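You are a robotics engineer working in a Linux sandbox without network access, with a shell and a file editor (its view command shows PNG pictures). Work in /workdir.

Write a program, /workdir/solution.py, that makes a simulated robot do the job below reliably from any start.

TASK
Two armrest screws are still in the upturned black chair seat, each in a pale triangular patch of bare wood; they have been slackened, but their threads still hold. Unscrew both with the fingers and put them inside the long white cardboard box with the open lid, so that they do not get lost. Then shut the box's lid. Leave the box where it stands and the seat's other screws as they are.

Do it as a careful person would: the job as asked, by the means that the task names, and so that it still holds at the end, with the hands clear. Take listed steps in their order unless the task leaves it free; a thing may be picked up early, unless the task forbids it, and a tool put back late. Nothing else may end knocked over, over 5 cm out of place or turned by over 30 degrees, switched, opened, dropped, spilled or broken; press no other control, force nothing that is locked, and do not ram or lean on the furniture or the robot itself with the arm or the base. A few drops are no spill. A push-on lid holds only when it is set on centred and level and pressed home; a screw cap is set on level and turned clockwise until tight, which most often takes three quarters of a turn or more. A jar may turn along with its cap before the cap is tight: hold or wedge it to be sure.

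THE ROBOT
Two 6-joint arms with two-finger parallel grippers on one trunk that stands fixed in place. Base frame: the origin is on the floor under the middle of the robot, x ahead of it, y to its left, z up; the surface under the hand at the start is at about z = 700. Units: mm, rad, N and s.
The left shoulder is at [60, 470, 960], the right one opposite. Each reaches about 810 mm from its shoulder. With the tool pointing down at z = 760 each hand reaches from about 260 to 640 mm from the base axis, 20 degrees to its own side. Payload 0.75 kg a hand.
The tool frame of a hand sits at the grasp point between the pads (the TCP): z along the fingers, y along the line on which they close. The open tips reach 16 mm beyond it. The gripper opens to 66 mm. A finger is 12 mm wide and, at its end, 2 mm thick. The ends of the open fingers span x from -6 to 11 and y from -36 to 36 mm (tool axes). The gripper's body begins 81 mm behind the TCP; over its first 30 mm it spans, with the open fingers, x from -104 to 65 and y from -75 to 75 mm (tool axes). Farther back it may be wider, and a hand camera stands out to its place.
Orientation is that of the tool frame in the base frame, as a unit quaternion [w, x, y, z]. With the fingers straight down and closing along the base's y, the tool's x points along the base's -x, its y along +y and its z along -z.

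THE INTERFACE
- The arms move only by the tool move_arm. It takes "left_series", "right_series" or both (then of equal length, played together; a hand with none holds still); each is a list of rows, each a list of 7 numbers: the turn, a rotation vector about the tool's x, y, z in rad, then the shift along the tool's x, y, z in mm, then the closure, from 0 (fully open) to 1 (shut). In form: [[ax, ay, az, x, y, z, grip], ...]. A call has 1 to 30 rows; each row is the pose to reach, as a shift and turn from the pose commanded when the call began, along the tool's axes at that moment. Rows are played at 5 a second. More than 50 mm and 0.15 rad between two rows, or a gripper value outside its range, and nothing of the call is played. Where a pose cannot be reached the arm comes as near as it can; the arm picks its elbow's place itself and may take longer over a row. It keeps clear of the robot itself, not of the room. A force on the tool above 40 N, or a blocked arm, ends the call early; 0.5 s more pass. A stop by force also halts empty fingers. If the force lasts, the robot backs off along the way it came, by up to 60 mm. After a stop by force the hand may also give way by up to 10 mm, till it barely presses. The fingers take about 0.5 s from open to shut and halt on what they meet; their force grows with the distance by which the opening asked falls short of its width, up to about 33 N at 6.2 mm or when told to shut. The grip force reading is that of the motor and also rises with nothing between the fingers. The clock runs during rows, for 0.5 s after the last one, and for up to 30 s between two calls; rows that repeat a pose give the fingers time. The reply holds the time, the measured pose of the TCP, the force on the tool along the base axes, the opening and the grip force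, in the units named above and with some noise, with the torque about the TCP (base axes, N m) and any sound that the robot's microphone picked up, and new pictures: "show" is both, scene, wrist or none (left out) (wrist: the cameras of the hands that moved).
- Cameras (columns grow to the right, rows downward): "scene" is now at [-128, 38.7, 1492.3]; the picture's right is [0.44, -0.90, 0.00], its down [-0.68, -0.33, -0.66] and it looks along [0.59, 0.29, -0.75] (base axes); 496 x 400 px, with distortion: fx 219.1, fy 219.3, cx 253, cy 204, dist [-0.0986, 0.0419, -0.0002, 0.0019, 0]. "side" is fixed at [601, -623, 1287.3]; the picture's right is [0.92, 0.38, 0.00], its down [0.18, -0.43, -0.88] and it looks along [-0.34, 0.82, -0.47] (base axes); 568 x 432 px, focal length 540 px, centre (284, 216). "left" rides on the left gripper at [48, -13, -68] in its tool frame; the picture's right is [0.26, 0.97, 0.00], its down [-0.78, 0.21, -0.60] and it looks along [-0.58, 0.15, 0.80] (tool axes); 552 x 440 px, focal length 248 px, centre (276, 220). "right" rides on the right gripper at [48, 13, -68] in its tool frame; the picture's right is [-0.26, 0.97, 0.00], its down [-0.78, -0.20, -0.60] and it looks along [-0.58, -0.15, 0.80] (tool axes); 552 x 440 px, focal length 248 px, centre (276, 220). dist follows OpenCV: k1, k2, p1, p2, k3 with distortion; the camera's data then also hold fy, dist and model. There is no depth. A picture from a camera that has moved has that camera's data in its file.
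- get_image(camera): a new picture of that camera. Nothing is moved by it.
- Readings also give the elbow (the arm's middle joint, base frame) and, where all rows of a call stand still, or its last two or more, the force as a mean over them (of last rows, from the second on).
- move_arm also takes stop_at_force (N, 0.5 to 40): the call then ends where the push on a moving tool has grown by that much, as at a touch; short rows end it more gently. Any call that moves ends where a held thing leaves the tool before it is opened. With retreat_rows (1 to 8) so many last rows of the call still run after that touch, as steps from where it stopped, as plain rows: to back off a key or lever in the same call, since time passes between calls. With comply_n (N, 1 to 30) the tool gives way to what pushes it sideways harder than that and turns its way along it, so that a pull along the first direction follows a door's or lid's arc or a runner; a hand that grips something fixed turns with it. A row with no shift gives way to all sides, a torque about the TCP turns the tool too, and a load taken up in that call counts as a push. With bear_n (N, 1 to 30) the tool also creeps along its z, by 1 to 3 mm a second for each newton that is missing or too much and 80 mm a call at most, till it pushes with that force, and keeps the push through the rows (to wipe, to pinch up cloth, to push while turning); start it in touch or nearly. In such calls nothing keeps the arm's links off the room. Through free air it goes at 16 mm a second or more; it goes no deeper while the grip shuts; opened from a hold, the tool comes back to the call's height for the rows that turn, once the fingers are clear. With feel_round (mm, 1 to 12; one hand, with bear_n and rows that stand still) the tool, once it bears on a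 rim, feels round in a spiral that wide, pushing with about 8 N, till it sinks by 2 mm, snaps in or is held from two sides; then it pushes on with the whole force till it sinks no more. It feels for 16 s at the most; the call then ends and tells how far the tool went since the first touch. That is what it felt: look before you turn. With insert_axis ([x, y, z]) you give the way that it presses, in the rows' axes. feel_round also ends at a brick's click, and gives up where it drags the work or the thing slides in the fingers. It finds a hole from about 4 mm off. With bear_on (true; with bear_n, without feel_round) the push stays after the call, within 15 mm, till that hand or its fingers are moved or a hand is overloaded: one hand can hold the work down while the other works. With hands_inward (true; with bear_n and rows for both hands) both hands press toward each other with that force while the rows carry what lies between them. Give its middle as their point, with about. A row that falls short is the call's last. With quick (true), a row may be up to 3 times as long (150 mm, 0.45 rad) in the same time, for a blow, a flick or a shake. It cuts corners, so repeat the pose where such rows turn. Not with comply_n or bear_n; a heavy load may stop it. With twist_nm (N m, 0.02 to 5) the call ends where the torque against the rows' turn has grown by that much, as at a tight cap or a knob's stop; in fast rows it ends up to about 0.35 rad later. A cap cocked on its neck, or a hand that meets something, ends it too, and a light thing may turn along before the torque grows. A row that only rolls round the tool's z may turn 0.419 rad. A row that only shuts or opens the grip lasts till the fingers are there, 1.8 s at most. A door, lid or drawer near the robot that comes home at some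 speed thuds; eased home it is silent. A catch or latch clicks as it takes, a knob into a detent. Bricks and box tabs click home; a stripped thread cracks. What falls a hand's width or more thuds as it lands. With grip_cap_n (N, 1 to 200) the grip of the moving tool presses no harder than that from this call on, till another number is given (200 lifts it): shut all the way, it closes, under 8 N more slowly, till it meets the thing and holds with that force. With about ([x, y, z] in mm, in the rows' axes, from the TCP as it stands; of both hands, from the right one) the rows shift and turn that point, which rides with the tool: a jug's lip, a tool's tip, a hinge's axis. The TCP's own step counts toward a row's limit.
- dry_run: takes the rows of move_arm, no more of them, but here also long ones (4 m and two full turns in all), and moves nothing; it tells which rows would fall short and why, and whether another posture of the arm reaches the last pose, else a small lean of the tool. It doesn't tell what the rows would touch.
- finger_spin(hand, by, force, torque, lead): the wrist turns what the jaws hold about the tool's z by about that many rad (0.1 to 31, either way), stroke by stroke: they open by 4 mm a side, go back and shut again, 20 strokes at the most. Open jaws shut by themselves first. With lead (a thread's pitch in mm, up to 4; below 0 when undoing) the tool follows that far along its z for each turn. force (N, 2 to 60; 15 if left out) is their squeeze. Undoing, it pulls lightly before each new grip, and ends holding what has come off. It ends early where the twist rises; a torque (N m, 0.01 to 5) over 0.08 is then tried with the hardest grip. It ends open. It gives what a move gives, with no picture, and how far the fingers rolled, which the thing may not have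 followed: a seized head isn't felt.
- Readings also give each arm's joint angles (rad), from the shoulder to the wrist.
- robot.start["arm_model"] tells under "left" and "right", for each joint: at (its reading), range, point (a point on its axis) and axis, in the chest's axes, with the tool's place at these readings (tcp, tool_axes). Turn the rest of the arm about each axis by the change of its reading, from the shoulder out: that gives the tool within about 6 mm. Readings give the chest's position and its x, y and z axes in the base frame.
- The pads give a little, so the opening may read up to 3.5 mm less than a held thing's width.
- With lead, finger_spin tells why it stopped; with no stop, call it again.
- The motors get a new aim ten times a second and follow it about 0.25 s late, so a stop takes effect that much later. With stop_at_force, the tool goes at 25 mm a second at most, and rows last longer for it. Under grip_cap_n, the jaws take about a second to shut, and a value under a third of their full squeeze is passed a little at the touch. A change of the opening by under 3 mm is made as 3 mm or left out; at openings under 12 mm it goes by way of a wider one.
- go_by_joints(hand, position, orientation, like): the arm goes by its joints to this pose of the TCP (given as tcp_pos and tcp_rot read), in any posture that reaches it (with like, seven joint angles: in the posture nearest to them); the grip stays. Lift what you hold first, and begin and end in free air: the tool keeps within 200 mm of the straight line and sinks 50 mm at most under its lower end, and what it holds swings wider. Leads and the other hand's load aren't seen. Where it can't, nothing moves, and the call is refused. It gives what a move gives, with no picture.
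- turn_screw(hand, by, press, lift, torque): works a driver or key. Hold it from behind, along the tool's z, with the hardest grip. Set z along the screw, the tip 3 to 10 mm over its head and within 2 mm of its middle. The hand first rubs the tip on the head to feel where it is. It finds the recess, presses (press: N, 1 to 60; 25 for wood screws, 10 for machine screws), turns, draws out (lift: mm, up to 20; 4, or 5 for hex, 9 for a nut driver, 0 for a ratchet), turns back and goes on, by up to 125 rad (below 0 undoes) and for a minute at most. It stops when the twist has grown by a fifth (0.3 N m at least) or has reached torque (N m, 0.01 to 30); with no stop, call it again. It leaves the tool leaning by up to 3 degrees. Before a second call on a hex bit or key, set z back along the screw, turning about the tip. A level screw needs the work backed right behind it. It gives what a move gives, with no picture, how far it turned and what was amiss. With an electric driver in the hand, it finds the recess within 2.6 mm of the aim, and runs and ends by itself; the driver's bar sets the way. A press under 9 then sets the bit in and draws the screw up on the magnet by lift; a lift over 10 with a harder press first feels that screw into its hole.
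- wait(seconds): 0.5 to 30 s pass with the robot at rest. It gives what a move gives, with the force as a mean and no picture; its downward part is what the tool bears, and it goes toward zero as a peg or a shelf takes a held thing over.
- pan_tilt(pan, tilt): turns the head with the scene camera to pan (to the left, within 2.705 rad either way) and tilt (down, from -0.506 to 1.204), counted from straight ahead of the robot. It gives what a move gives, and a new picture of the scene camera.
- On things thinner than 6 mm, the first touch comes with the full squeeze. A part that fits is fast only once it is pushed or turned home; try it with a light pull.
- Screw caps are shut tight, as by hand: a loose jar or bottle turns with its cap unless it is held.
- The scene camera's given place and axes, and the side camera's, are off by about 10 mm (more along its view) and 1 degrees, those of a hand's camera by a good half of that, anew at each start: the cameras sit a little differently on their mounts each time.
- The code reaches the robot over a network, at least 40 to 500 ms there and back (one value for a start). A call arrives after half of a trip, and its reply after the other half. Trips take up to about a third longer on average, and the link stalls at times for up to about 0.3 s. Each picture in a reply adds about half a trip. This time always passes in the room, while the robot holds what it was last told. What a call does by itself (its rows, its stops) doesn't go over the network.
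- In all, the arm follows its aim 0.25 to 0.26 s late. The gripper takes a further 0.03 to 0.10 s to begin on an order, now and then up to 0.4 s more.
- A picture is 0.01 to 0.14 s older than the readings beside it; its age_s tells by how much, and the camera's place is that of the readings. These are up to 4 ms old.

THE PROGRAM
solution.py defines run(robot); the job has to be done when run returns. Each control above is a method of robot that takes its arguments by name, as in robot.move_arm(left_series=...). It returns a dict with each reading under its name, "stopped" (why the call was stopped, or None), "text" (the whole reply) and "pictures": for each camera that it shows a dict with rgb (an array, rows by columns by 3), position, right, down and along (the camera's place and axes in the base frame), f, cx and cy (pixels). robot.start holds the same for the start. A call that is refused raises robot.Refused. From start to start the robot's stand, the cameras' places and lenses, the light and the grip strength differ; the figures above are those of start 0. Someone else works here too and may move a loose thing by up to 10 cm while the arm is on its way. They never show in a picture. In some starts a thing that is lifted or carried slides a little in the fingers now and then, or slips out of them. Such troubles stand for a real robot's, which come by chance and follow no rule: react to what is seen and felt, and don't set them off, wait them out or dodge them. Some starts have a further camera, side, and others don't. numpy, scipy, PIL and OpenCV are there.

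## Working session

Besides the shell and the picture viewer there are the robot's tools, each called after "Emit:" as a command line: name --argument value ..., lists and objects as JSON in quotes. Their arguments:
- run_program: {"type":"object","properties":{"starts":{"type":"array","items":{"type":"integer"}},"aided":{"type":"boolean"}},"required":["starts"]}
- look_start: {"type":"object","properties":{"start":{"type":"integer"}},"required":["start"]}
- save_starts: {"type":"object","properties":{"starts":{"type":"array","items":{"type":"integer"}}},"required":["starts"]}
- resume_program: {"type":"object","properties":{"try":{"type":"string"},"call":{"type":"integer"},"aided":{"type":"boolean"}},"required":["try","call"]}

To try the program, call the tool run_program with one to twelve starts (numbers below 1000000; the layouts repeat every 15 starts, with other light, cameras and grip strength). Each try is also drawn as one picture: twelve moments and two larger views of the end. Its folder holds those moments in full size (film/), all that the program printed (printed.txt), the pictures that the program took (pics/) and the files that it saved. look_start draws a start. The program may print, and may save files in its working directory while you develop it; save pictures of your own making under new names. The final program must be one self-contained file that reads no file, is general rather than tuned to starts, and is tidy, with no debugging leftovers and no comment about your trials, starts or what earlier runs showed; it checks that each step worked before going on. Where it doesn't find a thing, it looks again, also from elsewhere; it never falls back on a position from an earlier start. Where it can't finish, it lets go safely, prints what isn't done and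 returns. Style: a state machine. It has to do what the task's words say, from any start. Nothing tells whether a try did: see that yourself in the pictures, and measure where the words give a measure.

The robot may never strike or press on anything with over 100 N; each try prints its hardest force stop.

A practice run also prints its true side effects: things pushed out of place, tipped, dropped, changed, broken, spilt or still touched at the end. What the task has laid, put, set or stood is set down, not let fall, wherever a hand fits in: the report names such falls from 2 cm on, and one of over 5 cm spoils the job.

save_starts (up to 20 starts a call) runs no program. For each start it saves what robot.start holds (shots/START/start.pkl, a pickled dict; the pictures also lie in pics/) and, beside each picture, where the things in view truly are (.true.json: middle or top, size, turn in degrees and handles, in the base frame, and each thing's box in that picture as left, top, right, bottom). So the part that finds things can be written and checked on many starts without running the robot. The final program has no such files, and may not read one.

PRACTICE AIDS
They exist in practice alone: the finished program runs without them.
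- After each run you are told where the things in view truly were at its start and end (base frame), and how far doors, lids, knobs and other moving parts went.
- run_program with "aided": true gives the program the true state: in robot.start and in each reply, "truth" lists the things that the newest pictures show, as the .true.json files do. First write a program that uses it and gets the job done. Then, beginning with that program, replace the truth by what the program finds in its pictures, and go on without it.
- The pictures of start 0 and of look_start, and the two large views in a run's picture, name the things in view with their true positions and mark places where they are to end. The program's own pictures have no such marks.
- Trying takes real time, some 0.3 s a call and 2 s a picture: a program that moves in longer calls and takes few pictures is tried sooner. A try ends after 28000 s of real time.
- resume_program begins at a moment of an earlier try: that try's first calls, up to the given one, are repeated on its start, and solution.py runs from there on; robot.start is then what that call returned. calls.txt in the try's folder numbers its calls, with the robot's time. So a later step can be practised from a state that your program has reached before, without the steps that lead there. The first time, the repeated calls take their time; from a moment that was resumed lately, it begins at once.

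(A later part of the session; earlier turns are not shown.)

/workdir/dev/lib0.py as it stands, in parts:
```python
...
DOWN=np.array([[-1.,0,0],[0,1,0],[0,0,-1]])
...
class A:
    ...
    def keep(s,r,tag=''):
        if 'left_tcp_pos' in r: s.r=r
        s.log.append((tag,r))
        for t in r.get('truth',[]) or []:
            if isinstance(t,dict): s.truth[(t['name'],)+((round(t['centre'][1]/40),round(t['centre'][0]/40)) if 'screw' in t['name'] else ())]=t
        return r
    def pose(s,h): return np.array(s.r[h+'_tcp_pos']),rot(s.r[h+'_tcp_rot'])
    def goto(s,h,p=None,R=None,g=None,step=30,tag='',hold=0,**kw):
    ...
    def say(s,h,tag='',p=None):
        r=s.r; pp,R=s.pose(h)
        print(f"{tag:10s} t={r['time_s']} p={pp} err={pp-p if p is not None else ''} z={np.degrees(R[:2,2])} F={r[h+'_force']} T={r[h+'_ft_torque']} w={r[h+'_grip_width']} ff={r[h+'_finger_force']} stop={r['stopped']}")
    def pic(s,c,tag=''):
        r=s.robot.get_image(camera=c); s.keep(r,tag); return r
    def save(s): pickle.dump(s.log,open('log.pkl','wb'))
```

```bash
cd /workdir; ls -R runs/002_start0 | head -60; head -c 5500 runs/002_start0/printed.txt; cat runs/002_start0/calls.txt | head -8 | cut -c1-200
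cat > dev/mont.py <<'E'
import sys,glob
from PIL import Image, ImageDraw
out,cols,scale=sys.argv[1],int(sys.argv[2]),float(sys.argv[3])
fs=sys.argv[4:]
ims=[Image.open(f).convert('RGB') for f in fs]
w=int(max(i.size[0] for i in ims)*scale);h=int(max(i.size[1] for i in ims)*scale)
M=Image.new('RGB',(w*cols,h*((len(ims)+cols-1)//cols)))
for i,m in enumerate(ims):
    m=m.resize((int(m.size[0]*scale),int(m.size[1]*scale)),Image.LANCZOS)
    ImageDraw.Draw(m).text((3,3),'/'.join(fs[i].split('/')[-3::2]),fill=(255,255,0))
    M.paste(m,((i%cols)*w,(i//cols)*h))
M.save(out)
E
python3 dev/mont.py m.png 3 1 $(ls runs/002_start0/pics/*left.png | tail -9)
```

```text
runs/002_start0:
calls.txt
film
film.png
log.pkl
pics
printed.txt
solution.py

runs/002_start0/film:
00_0s.png
01_6s.png
02_6s.png
03_12s.png
04_12s.png
05_17s.png
06_17s.png
07_22s.png
08_22s.png
09_30s.png
10_30s.png
11_33s.png

runs/002_start0/pics:
000_left.json
000_left.png
000_right.json
000_right.png
000_scene.json
000_scene.png
000_side.json
000_side.png
001_left.json
001_left.png
002_left.json
002_left.png
003_left.json
003_left.png
004_left.json
004_left.png
005_left.json
005_left.png
007_left.json
007_left.png
008_left.json
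008_left.png
028_left.json
028_left.png
029_left.json
029_left.png
030_left.json
030_left.png
032_left.json
032_left.png
[{'name': 'chair seat', 'centre': [463.0, 246.0, 728.0], 'size': [468.0, 436.0, 56.0], 'yaw': -90.0, 'tilt': 0, 'foot_top_z': [700.0, 756.0]}, {'name': 'long white box lid', 'centre': [350.0, 29.0, 814.0], 'handles': [[350.0, 79.0, 843.0]], 'moves': 'turns', 'axis': [-1.0, 0.0, 0.0], 'pivot': [350.0, -23.0, 784.0], 'now': 150.0, 'shut_open': [0.0, 150.0]}]
[[287.0, 195.0, 762.0], [287.0, 310.0, 762.0]]
dict_keys(['stopped', 'text', 'taken', 'truth', 'pictures'])
taken
950        t=2.4 p=[286.5 309.4 950. ] err=[-0.5 -0.6  0. ] z=[-0.57  0.23] F=[12.7, -9.5, 1.9] T=[0.27, 0.25, -0.02] w=65.9 ff=0.0 stop=None
time_s: 2.4
left_tcp_pos: [286.5, 309.4, 950.0]
left_tcp_rot: [-0.005, 0.001, 1.0, 0.002]
left_force: [12.7, -9.5, 1.9]
left_ft_torque: [0.27, 0.25, -0.02]
left_grip_width: 65.9
left_finger_force: 0.0
left_joint angles: [0.616, -0.185, 0.0, 2.154, 0.002, 1.185, 0.613]
left_elbow: [62.8, 467.9, 1266.2]
right_tcp_pos: [269.4, -107.8, 1063.8]
right_tcp_rot: [-0.003, -0.001, 1.0, -0.004]
right_force: [-2.0, -4.8, -2.7]
right_ft_torque: [0.23, -0.01, 0.01]
right_grip_width: 65.9
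right_finger_force: 0.0
right_joint angles: [1.047, 0.213, 0.0, 1.283, 0.0, 1.658, 1.045]
right_elbow: [121.0, -364.9, 1241.1]
left joints allow a turn about the tool's z of: [3.665, -2.443]
chest position: [0.1, -0.0, 959.9]
chest axes: [[1.0, 0.0, 0.0], [0.0, 1.0, 0.0], [0.0, 0.0, 1.0]]
head pan, tilt: [0.456, 0.852]
950b       t=3.4 p=[286.5 309.8 948.8] err=[-0.5 -0.2 -1.2] z=[-0.23  0.  ] F=[11.9, -8.8, 1.7] T=[0.32, 0.36, 0.01] w=65.9 ff=0.0 stop=None
870        t=4.7 p=[291.2 309.5 878.4] err=[ 4.2 -0.5  8.4] z=[ 1.49 -1.03] F=[0.5, -0.9, 7.6] T=[0.2, 0.32, 0.01] w=65.9 ff=0.0 stop=None
870shut    t=6.4 p=[288.  310.7 867.5] err=[ 1.   0.7 -2.5] z=[0.11 0.23] F=[1.7, -0.1, 8.2] T=[0.18, 0.43, 0.05] w=0.0 ff=25.0 stop=None
820        t=7.7 p=[288.1 309.3 822.1] err=[ 1.1 -0.7  2.1] z=[-0.23  0.  ] F=[2.8, -2.5, 6.9] T=[0.29, 0.34, -0.02] w=26.0 ff=0.1 stop=None
820b       t=8.7 p=[287.  309.5 819.5] err=[ 0.  -0.5 -0.5] z=[-0.   -0.34] F=[2.5, -2.1, 7.2] T=[0.28, 0.34, -0.05] w=26.0 ff=0.1 stop=None
dx2        t=9.8 p=[286.7 309.7 818.8] err=[-2.3  0.2 -0.7] z=[-0.11 -0.23] F=[0.3, -2.0, 7.3] T=[0.35, 0.35, -0.03] w=26.0 ff=0.1 stop=None
dx2        t=10.7 p=[286.9 311.1 817.6] err=[-1.8  1.4 -1.2] z=[-0.34 -0.11] F=[-7.0, 4.1, 3.3] T=[0.03, -0.06, 0.0] w=26.0 ff=0.0 stop=None
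dx2        t=11.6 p=[287.3 311.4 816.4] err=[-1.6  0.3 -1.2] z=[-0.46  0.12] F=[-7.5, 5.0, 4.7] T=[0.16, 0.35, 0.08] w=26.0 ff=0.0 stop=None
dx2        t=12.5 p=[288.  311.3 816.5] err=[-1.3 -0.1  0.1] z=[-0.34  0.12] F=[-9.6, 6.7, 3.8] T=[0.0, 0.12, 0.05] w=26.0 ff=0.0 stop=None
dx-2       t=13.4 p=[287.9 310.6 816.6] err=[ 1.9 -0.7  0.1] z=[-0.34  0.11] F=[-4.2, 4.8, 3.4] T=[0.09, 0.22, 0.03] w=26.0 ff=0.0 stop=None
dx-2       t=14.3 p=[288.  309.6 816.5] err=[ 2.1 -1.  -0.1] z=[-0.11  0.  ] F=[3.4, -0.5, 4.4] T=[0.23, 0.37, 0.03] w=26.0 ff=0.0 stop=None
dx-2       t=15.2 p=[286.5 309.9 815.8] err=[ 0.5  0.3 -0.7] z=[-0.23  0.  ] F=[5.5, -2.7, 3.5] T=[0.23, 0.4, 0.04] w=26.0 ff=0.0 stop=None
dx-2       t=16.1 p=[284.3 310.7 814.6] err=[-0.2  0.8 -1.2] z=[-0.46  0.23] F=[6.8, -2.5, 1.7] T=[0.24, 0.45, 0.01] w=26.0 ff=0.0 stop=None
dy2        t=17.1 p=[282.4 312.1 813.7] err=[-1.9 -0.6 -0.9] z=[-0.69  0.35] F=[8.8, -5.0, -2.1] T=[0.09, 0.24, 0.02] w=26.0 ff=0.0 stop=None
dy2        t=18.0 p=[281.7 312.8 813.3] err=[-0.7 -1.3 -0.4] z=[-0.8   0.35] F=[8.0, -7.0, -2.9] T=[0.17, 0.29, 0.08] w=26.0 ff=0.1 stop=None
dy2        t=18.9 p=[281.7 315.3 812.7] err=[ 0.   0.5 -0.6] z=[-0.92  0.46] F=[8.3, -6.7, -3.0] T=[0.25, 0.4, 0.09] w=26.0 ff=0.1 stop=None
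dy2        t=19.8 p=[281.7 317.1 812. ] err=[ 0.  -0.2 -0.7] z=[-0.92  0.46] F=[9.5, -7.6, -2.8] T=[0.23, 0.41, 0.1] w=26.0 ff=0.2 stop=None
dy-2       t=20.6 p=[280.9 316.5 812.1] err=[-0.8  1.4  0.1] z=[-0.92  0.46] F=[2.5, -1.1, -4.8] T=[0.03, 0.15, 0.01] w=26.0 ff=0.0 stop=None
dy-2       t=21.5 p=[280.7 316.1 812.2] err=[-0.2  1.6  0.1] z=[-0.92  0.46] F=[0.6, 1.3, -4.8] T=[-0.02, 0.0, 0.0] w=26.0 ff=0.2 stop=None
dy-2       t=22.4 p=[279.6 313.9 812.1] err=[-1.1 -0.2 -0.1] z=[-0.92  0.46] F=[-3.1, 2.9, -0.9] T=[0.08, 0.18, -0.01] w=26.0 ff=0.1 stop=None
dy-2       t=23.4 p=[279.5 312.7 812.3] err=[-0.1  0.8  0.2] z=[-0.8   0.46] F=[-4.7, 4.5, -2.0] T=[0.03, 0.08, 0.01] w=26.0 ff=0.0 stop=None
800        t=24.4 p=[286.7 307.6 803.8] err=[-0.3 -2.4  3.8] z=[ 0.23 -0.11] F=[-9.1, 5.2, 5.4] T=[0.25, 0.37, 0.0] w=26.0 ff=0.1 stop=None
820r       t=26.6 p=[286.5 313.2 811.1] err=[-0.5  3.2 -8.9] z=[-1.07  0.7 ] F=[-2.0, 0.4, -12.0] T=[-0.18, -0.4, -0.03] w=26.0 ff=0.0 stop=None
820r       t=30.2 p=[288.7 308.8 822.2] err=[ 1.7 -1.2  2.2] z=[ 0.45 -0.18] F=[5.1, -3.2, -10.5] T=[-0.32, -0.33, 0.03] w=26.0 ff=0.1 stop=None
950        t=32.5 p=[285.  309.6 946.9] err=[-2.  -0.4 -3.1] z=[-0.46  0.23] F=[0.9, -2.3, -11.9] T=[-0.27, -0.39, 0.06] w=26.0 ff=0.0 stop=None
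1 0.3 s get_image
2 2.4 s move_arm
3 3.4 s move_arm
4 4.7 s move_arm
5 6.4 s move_arm
6 7.7 s move_arm
7 8.7 s move_arm
8 9.8 s move_arm
```

View /workdir/m.png

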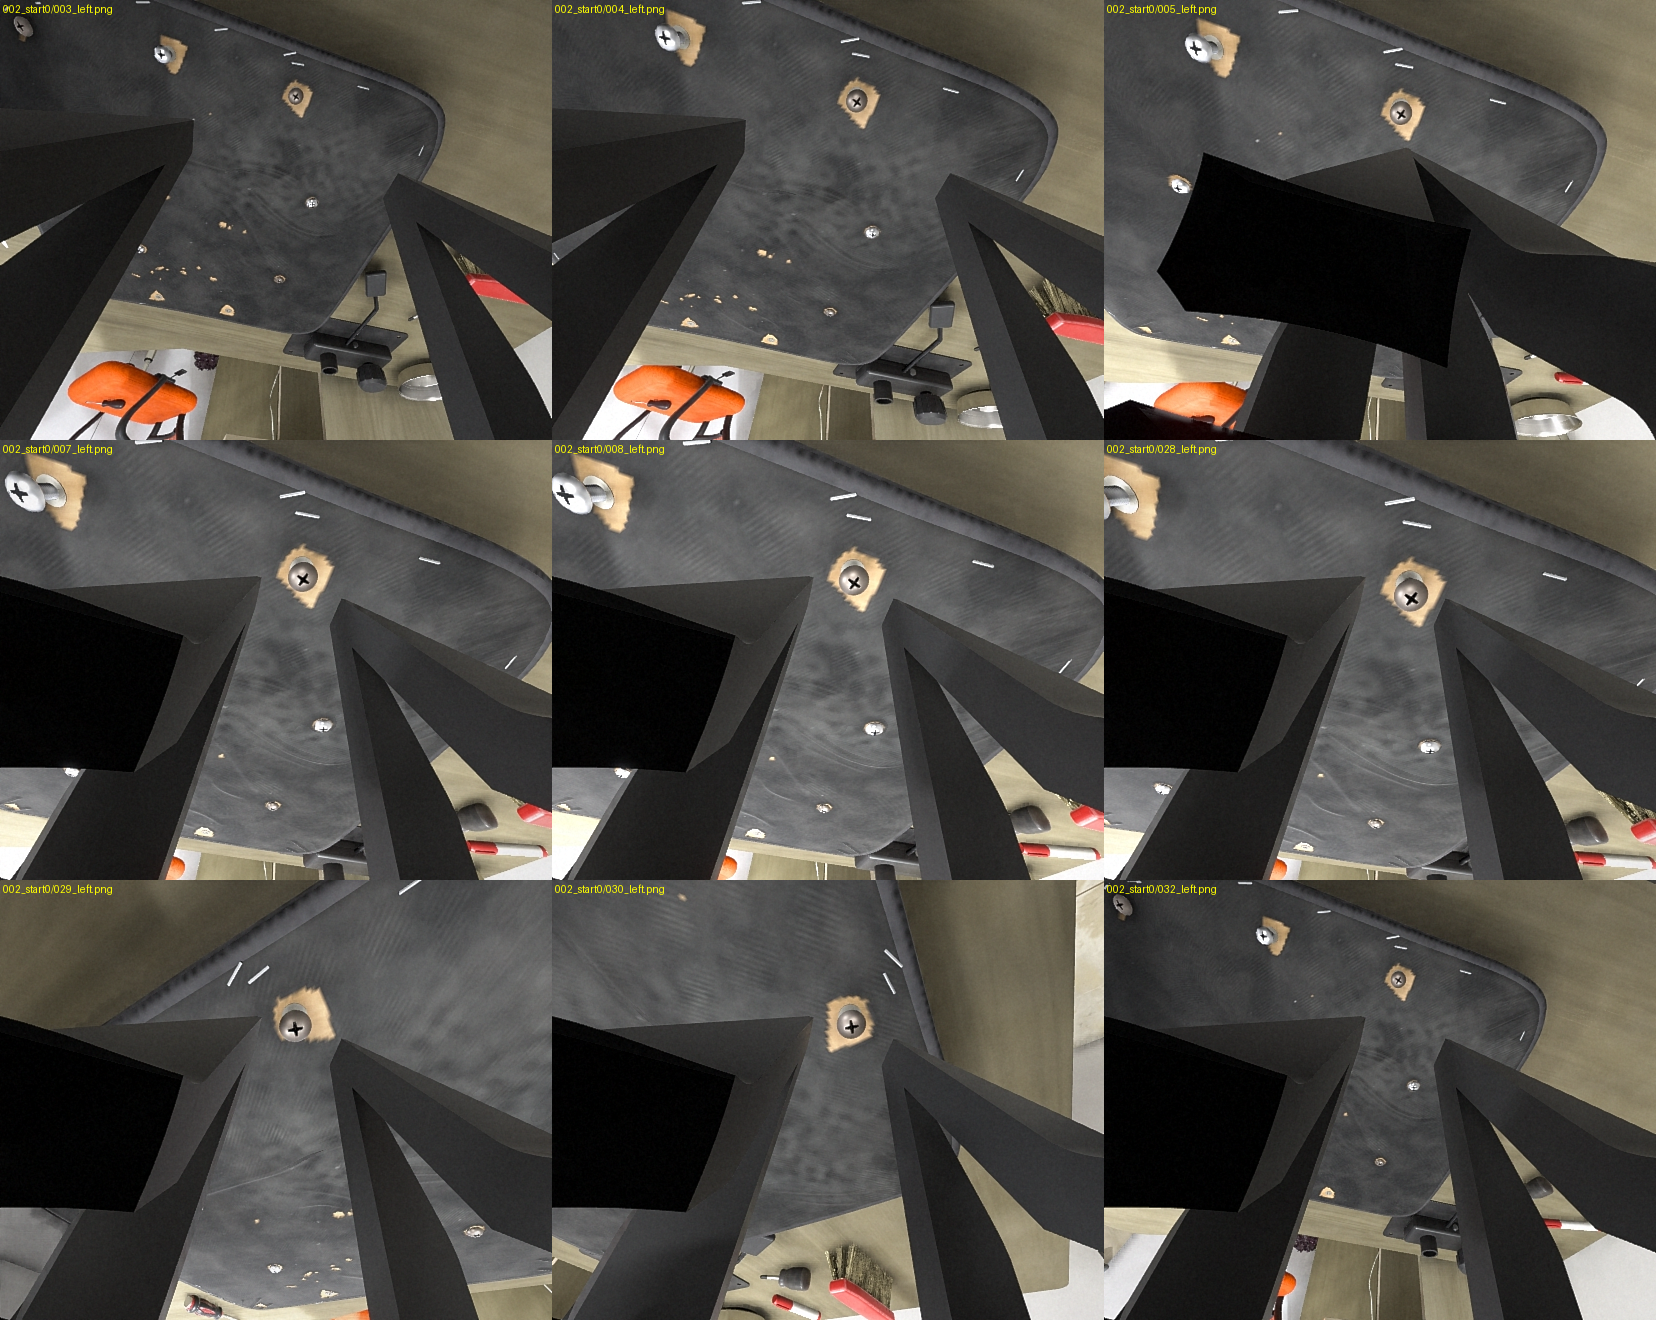

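```bash
cd /workdir; cat > dev/e2.py <<'E'
def run(robot):
    a=A(robot)
    sc=sorted([t['centre'] for t in robot.start['truth'] if t['name']=='armrest screw'],key=lambda c:c[1])
    x,y,_=sc[-1]
    a.goto('left',[x,y,870],DOWN,g=.6,tag='870')
    a.goto('left',[x,y,810],DOWN,g=.6,tag='810',hold=2)
    a.goto('left',[x,y,795],DOWN,tag='795',show='wrist',hold=2)
    a.goto('left',[x,y,780],DOWN,tag='780',hold=2,step=5)
    a.goto('left',[x,y,780],DOWN,tag='780',show='both',hold=2)
    a.goto('left',None,None,g=1,tag='grip',show='wrist',hold=3,grip_cap_n=15)
    for i in range(4):
        r=a.keep(robot.finger_spin(hand='left',by=-12,lead=-1.0),'spin'); a.say('left','spin'); print([l for l in r['text'].split('\n') if not l.startswith(('left_','right_','chest','head'))], {k:v for k,v in r.items() if not k.startswith(('left_','right_','chest','head','text','truth'))})
        r=a.pic('left')
        print([t for t in r['truth'] if t['name']=='armrest screw'])
        if a.r['left_finger_force']>4: break
    p,_=a.pose('left')
    a.goto('left',p+[0,0,30],None,g=1,tag='up',show='wrist',step=5)
    print([t for t in a.r['truth'] if t['name']=='armrest screw'])
    a.pic('side')
    a.save()
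E
cat dev/lib0.py dev/e2.py > solution.py
```

```text
(no output)
```

Emit:
run_program --starts '[0]' --aided true

```text
start 0: the program ran to its end; ended at 31 s after 10 calls; force stops 0; side effects: none; picture: runs/003_start0/film.png
truly, at the start (base frame, mm): chair seat middle [463.0, 246.0, 728.0], turned -90.0 degrees; long white box lid middle [350.0, 29.0, 814.0], turned to 150.0 degrees (shut 0.0, open 150.0); armrest screw middle [287.0, 195.0, 762.0], turned -90.0 degrees; armrest screw middle [287.0, 310.0, 762.0], turned -90.0 degrees; plate screw middle [393.0, 160.0, 750.0], turned -90.0 degrees; plate screw middle [393.0, 365.0, 750.0], turned -90.0 degrees; long white box middle [350.0, -80.0, 742.0], turned 0.0 degrees; plate screw middle [535.0, 160.0, 750.0], turned -90.0 degrees; plate screw middle [535.0, 365.0, 750.0], turned -90.0 degrees
truly, at the end (base frame, mm): chair seat middle [462.0, 246.0, 728.0], turned -90.0 degrees; long white box lid middle [350.0, 29.0, 814.0], turned to 150.0 degrees (shut 0.0, open 150.0); armrest screw middle [286.0, 310.0, 762.0], turned -90.0 degrees; plate screw middle [392.0, 160.0, 750.0], turned -90.0 degrees; plate screw middle [534.0, 160.0, 750.0], turned -90.0 degrees; long white box middle [350.0, -80.0, 742.0], turned 0.0 degrees; tilt lock lever middle [566.0, 544.0, 721.0], slid to 0.0 (shut 0.0, open 20.0)
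truly, parts that move: long white box lid turns from 0 (shut) to 150 (open) degrees: 150 at the start, 150 to 150 on the way, 150 at the end; tilt lock lever slides from 0 (shut) to 20 (open) mm: 0 at the start, 0 to 0 on the way, 0 at the end
870        t=2.4 p=[286.1 308.8 875.4] err=[-0.9 -1.2  5.4] z=[ 0.23 -0.  ] F=[6.5, -5.2, 3.6] T=[0.23, 0.25, -0.03] w=26.0 ff=0.0 stop=None
810        t=4.1 p=[288.5 308.2 810.5] err=[ 1.5 -1.8  0.5] z=[ 0.34 -0.46] F=[2.4, -2.4, 7.9] T=[0.33, 0.38, -0.04] w=26.0 ff=0.0 stop=None
795        t=5.4 p=[288.4 310.1 794.1] err=[ 1.4  0.1 -0.9] z=[ 0.11 -0.11] F=[2.4, -2.4, 5.9] T=[0.25, 0.33, -0.02] w=26.0 ff=0.1 stop=None
780        t=7.2 p=[288.8 309.6 780.1] err=[ 1.8 -0.4  0.1] z=[ 0.11 -0.11] F=[1.5, -0.3, 7.5] T=[0.17, 0.28, 0.07] w=26.0 ff=0.1 stop=None
780        t=8.5 p=[286.8 309.9 779.6] err=[-0.2 -0.1 -0.4] z=[-0.11  0.  ] F=[4.3, -0.9, 4.4] T=[0.16, 0.18, -0.06] w=26.0 ff=0.0 stop=None
grip       t=10.9 p=[286.2 312.2 779.3] err= z=[-0.34  0.35] F=[2.5, 1.0, 6.3] T=[0.3, 0.28, -0.13] w=12.6 ff=10.8 stop=None
spin       t=28.6 p=[289.2 302.8 782.4] err= z=[-0.04  0.16] F=[-0.8, 2.4, -1.3] T=[-0.25, -0.26, 0.06] w=0.0 ff=25.5 stop=the grip shut on nothing
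['time_s: 28.6', 'fingers rolled: -1.344', 'strokes: 2', 'stopped: the grip shut on nothing'] {'stopped': 'the grip shut on nothing', 'time_s': 28.6, 'fingers rolled': -1.344, 'strokes': 2, 'pictures': {}}
[{'name': 'armrest screw', 'centre': [286.0, 310.0, 762.0], 'size': [13.0, 13.0, 20.0], 'yaw': -90.0, 'tilt': 0, 'foot_top_z': [752.0, 772.0]}]
up         t=30.8 p=[283.4 305.8 804.7] err=[-5.8  3.  -7.7] z=[-1.19  0.92] F=[-1.5, 0.8, -12.0] T=[-0.33, -0.35, 0.08] w=0.0 ff=26.0 stop=None
[{'name': 'armrest screw', 'centre': [286.0, 310.0, 762.0], 'size': [13.0, 13.0, 20.0], 'yaw': -90.0, 'tilt': 0, 'foot_top_z': [752.0, 772.0]}]
```

```bash
cd /workdir; ls runs/003_start0/pics/*.png runs/003_start0/film; python3 dev/mont.py m.png 3 1 $(ls runs/003_start0/pics/*.png | grep -v /000 | grep -v scene| grep -v right)
```

```text
runs/003_start0/pics/000_left.png
runs/003_start0/pics/000_right.png
runs/003_start0/pics/000_scene.png
runs/003_start0/pics/000_side.png
runs/003_start0/pics/003_left.png
runs/003_start0/pics/006_left.png
runs/003_start0/pics/006_scene.png
runs/003_start0/pics/007_left.png
runs/003_start0/pics/010_left.png
runs/003_start0/pics/011_left.png
runs/003_start0/pics/012_side.png

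runs/003_start0/film:
00_0s.png
01_0s.png
02_5s.png
03_5s.png
04_5s.png
05_8s.png
06_8s.png
07_29s.png
08_29s.png
09_29s.png
10_31s.png
11_31s.png
```

View /workdir/m.png

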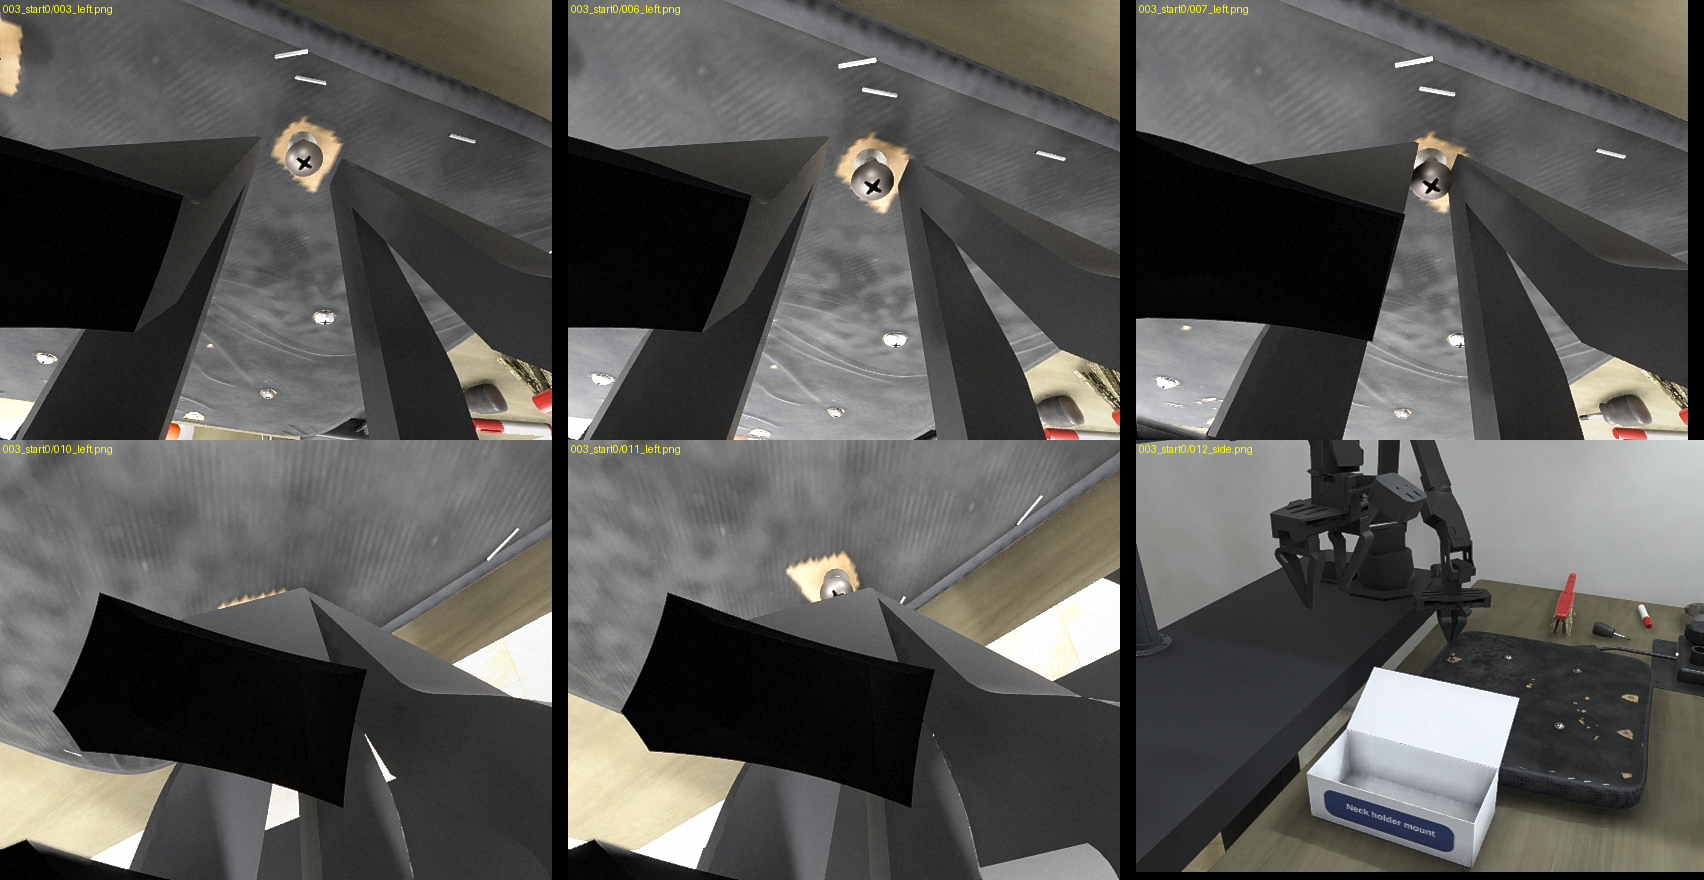

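```bash
cd /workdir; cat > dev/pnp0.py <<'E'
import pickle,json,sys,glob
import numpy as np, cv2
from scipy.spatial.transform import Rotation as Ro
from scipy.optimize import least_squares
np.set_printoptions(precision=1,suppress=True,linewidth=200)
for s in range(20):
    d=pickle.load(open(f'shots/{s}/start.pkl','rb'))
    p=d['pictures']['left']; T=json.load(open(f'shots/{s}/pics/000_left.true.json'))['things']
    X=[];U=[]
    for t in T:
        if 'screw' in t['name'] and 'box' in t and t['box'][1]>0:
            b=t['box']; X.append(t['centre']);U.append([(b[0]+b[2])/2,(b[1]+b[3])/2])
    X=np.array(X);U=np.array(U)
    R=np.array([p['right'],p['down'],p['along']]).T
    def res(x):
        Rr=Ro.from_rotvec(x[:3]).as_matrix()@R
        c=(X-p['position']-x[3:])@Rr
        return np.r_[(c[:,:2]/c[:,2:]*p['f']+[p['cx'],p['cy']]-U).ravel(),x[3:]/30]
    if len(X)<4: print(s,len(X)); continue
    o=least_squares(res,np.zeros(6))
    print(s,len(X),np.degrees(o.x[:3]),o.x[3:],np.abs(o.fun).max().round(1))
E
python3 dev/pnp0.py; python3 - <<'E'
import pickle
L=pickle.load(open('/workdir/runs/003_start0/log.pkl','rb'))
for tag,r in L:
    if 'left_joint angles' in r: print(tag,r['left_joint angles'],r['left_tcp_pos'],[k for k in r if 'allow' in k])
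E
```

```text
0 6 [-3.   0.3 -0.5] [ 11.1  -0.2 -13.3] 0.4
1 3
2 5 [ 2.7 -0.3  1. ] [-0.9 -2.8 -3.5] 0.2
3 6 [-2.3 -0.6 -0.5] [-10.5  -4.1   1.7] 0.4
4 5 [-0.3 -0.3  0.9] [  3.8  -3.5 -10.1] 0.4
5 6 [-0.3  3.4  1.6] [10.1 10.4 -9.4] 0.3
6 4 [-3.1  2.3  3.7] [ 8.6 11.7 -6.7] 0.4
7 4 [ 1.  -1.4 -3.3] [-5.2  5.4 -7.4] 0.4
8 7 [-0.2 -0.6  1. ] [  3.1  -1.4 -14.9] 0.5
9 3
10 5 [ 2.1 -1.7 -0.9] [-5.6  4.9 -7.6] 0.4
11 7 [-1.6  1.1 -1.1] [ 3.   3.  -1.9] 0.3
12 6 [-0.7  0.7  0.4] [ 0.5 -1.5 -2.8] 0.2
13 6 [-1.6 -0.2 -0.3] [ 0.9 -4.3 -8. ] 0.3
14 4 [-4.9  1.2  5. ] [ 2.5 -2.1 -5. ] 0.2
15 5 [-2.   3.2 -1. ] [-1.2 -2.7  5.4] 0.4
16 3
17 6 [ 1.4 -0.2  1.8] [  9.1  -3.7 -10. ] 0.3
18 4 [-1.7 -1.5 -0.2] [ -7.2   3.5 -10.9] 0.4
19 6 [0.1 0.2 0.5] [  1.2  -1.9 -11.7] 0.4
start [0.689, 0.054, 0.0, 1.492, 0.0, 1.607, 0.688] [348.0, 232.4, 1064.4] []
870 [0.62, -0.054, 0.0, 2.302, -0.002, 0.892, 0.62] [286.1, 308.8, 875.4] ["left joints allow a turn about the tool's z of"]
810 [0.614, 0.127, 0.0, 2.367, 0.007, 0.635, 0.606] [288.5, 308.2, 810.5] ["left joints allow a turn about the tool's z of"]
795 [0.609, 0.183, 0.0, 2.375, 0.002, 0.581, 0.611] [288.4, 310.1, 794.1] ["left joints allow a turn about the tool's z of"]
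780 [0.611, 0.23, 0.0, 2.377, 0.002, 0.532, 0.607] [288.8, 309.6, 780.1] ["left joints allow a turn about the tool's z of"]
780 [0.614, 0.232, 0.0, 2.382, 0.002, 0.531, 0.609] [286.8, 309.9, 779.6] ["left joints allow a turn about the tool's z of"]
grip [0.609, 0.232, 0.0, 2.384, -0.002, 0.536, 0.602] [286.2, 312.2, 779.3] ["left joints allow a turn about the tool's z of"]
spin [0.63, 0.234, 0.0, 2.36, 0.0, 0.55, 2.758] [289.2, 302.8, 782.4] []
up [0.634, 0.157, 0.0, 2.354, 0.0, 0.656, 2.761] [283.4, 305.8, 804.7] ["left joints allow a turn about the tool's z of"]
```

```bash
cd /workdir; cat > dev/e3.py <<'E'
def run(robot):
    a=A(robot)
    T=robot.start['truth']
    b=[t for t in T if t['name']=='long white box'][0]['centre']
    s=[t for t in T if t['name']=='chair seat'][0]['centre']
    a.goto('right',[300,-330,1050],DOWN,tag='park')
    a.goto('left',[b[0]-10,b[1]+40,930],DOWN,tag='box66',show='wrist',hold=3)
    for g in (.4,.6,.8):
        a.goto('left',None,None,g=g,tag=f'box{g}',show='wrist',hold=5)
    x,y=s[0]-175.5,s[1]+6
    a.goto('left',[x+30,y,950],DOWN,g=0,tag='hov',hold=3)
    a.goto('left',[x+30,y,950],DOWN,g=0,tag='roll0',hold=3,show='wrist')
    for d in (.7,-1.4,.7):
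        n=4
        a.keep(robot.move_arm(left_series=[[0,0,d*min(k,n)/n,0,0,0,0] for k in range(1,n+4)],show='wrist'),'roll'); a.say('left','roll')
    a.save()
E
cat dev/lib0.py dev/e3.py > solution.py
```

```text
(no output)
```

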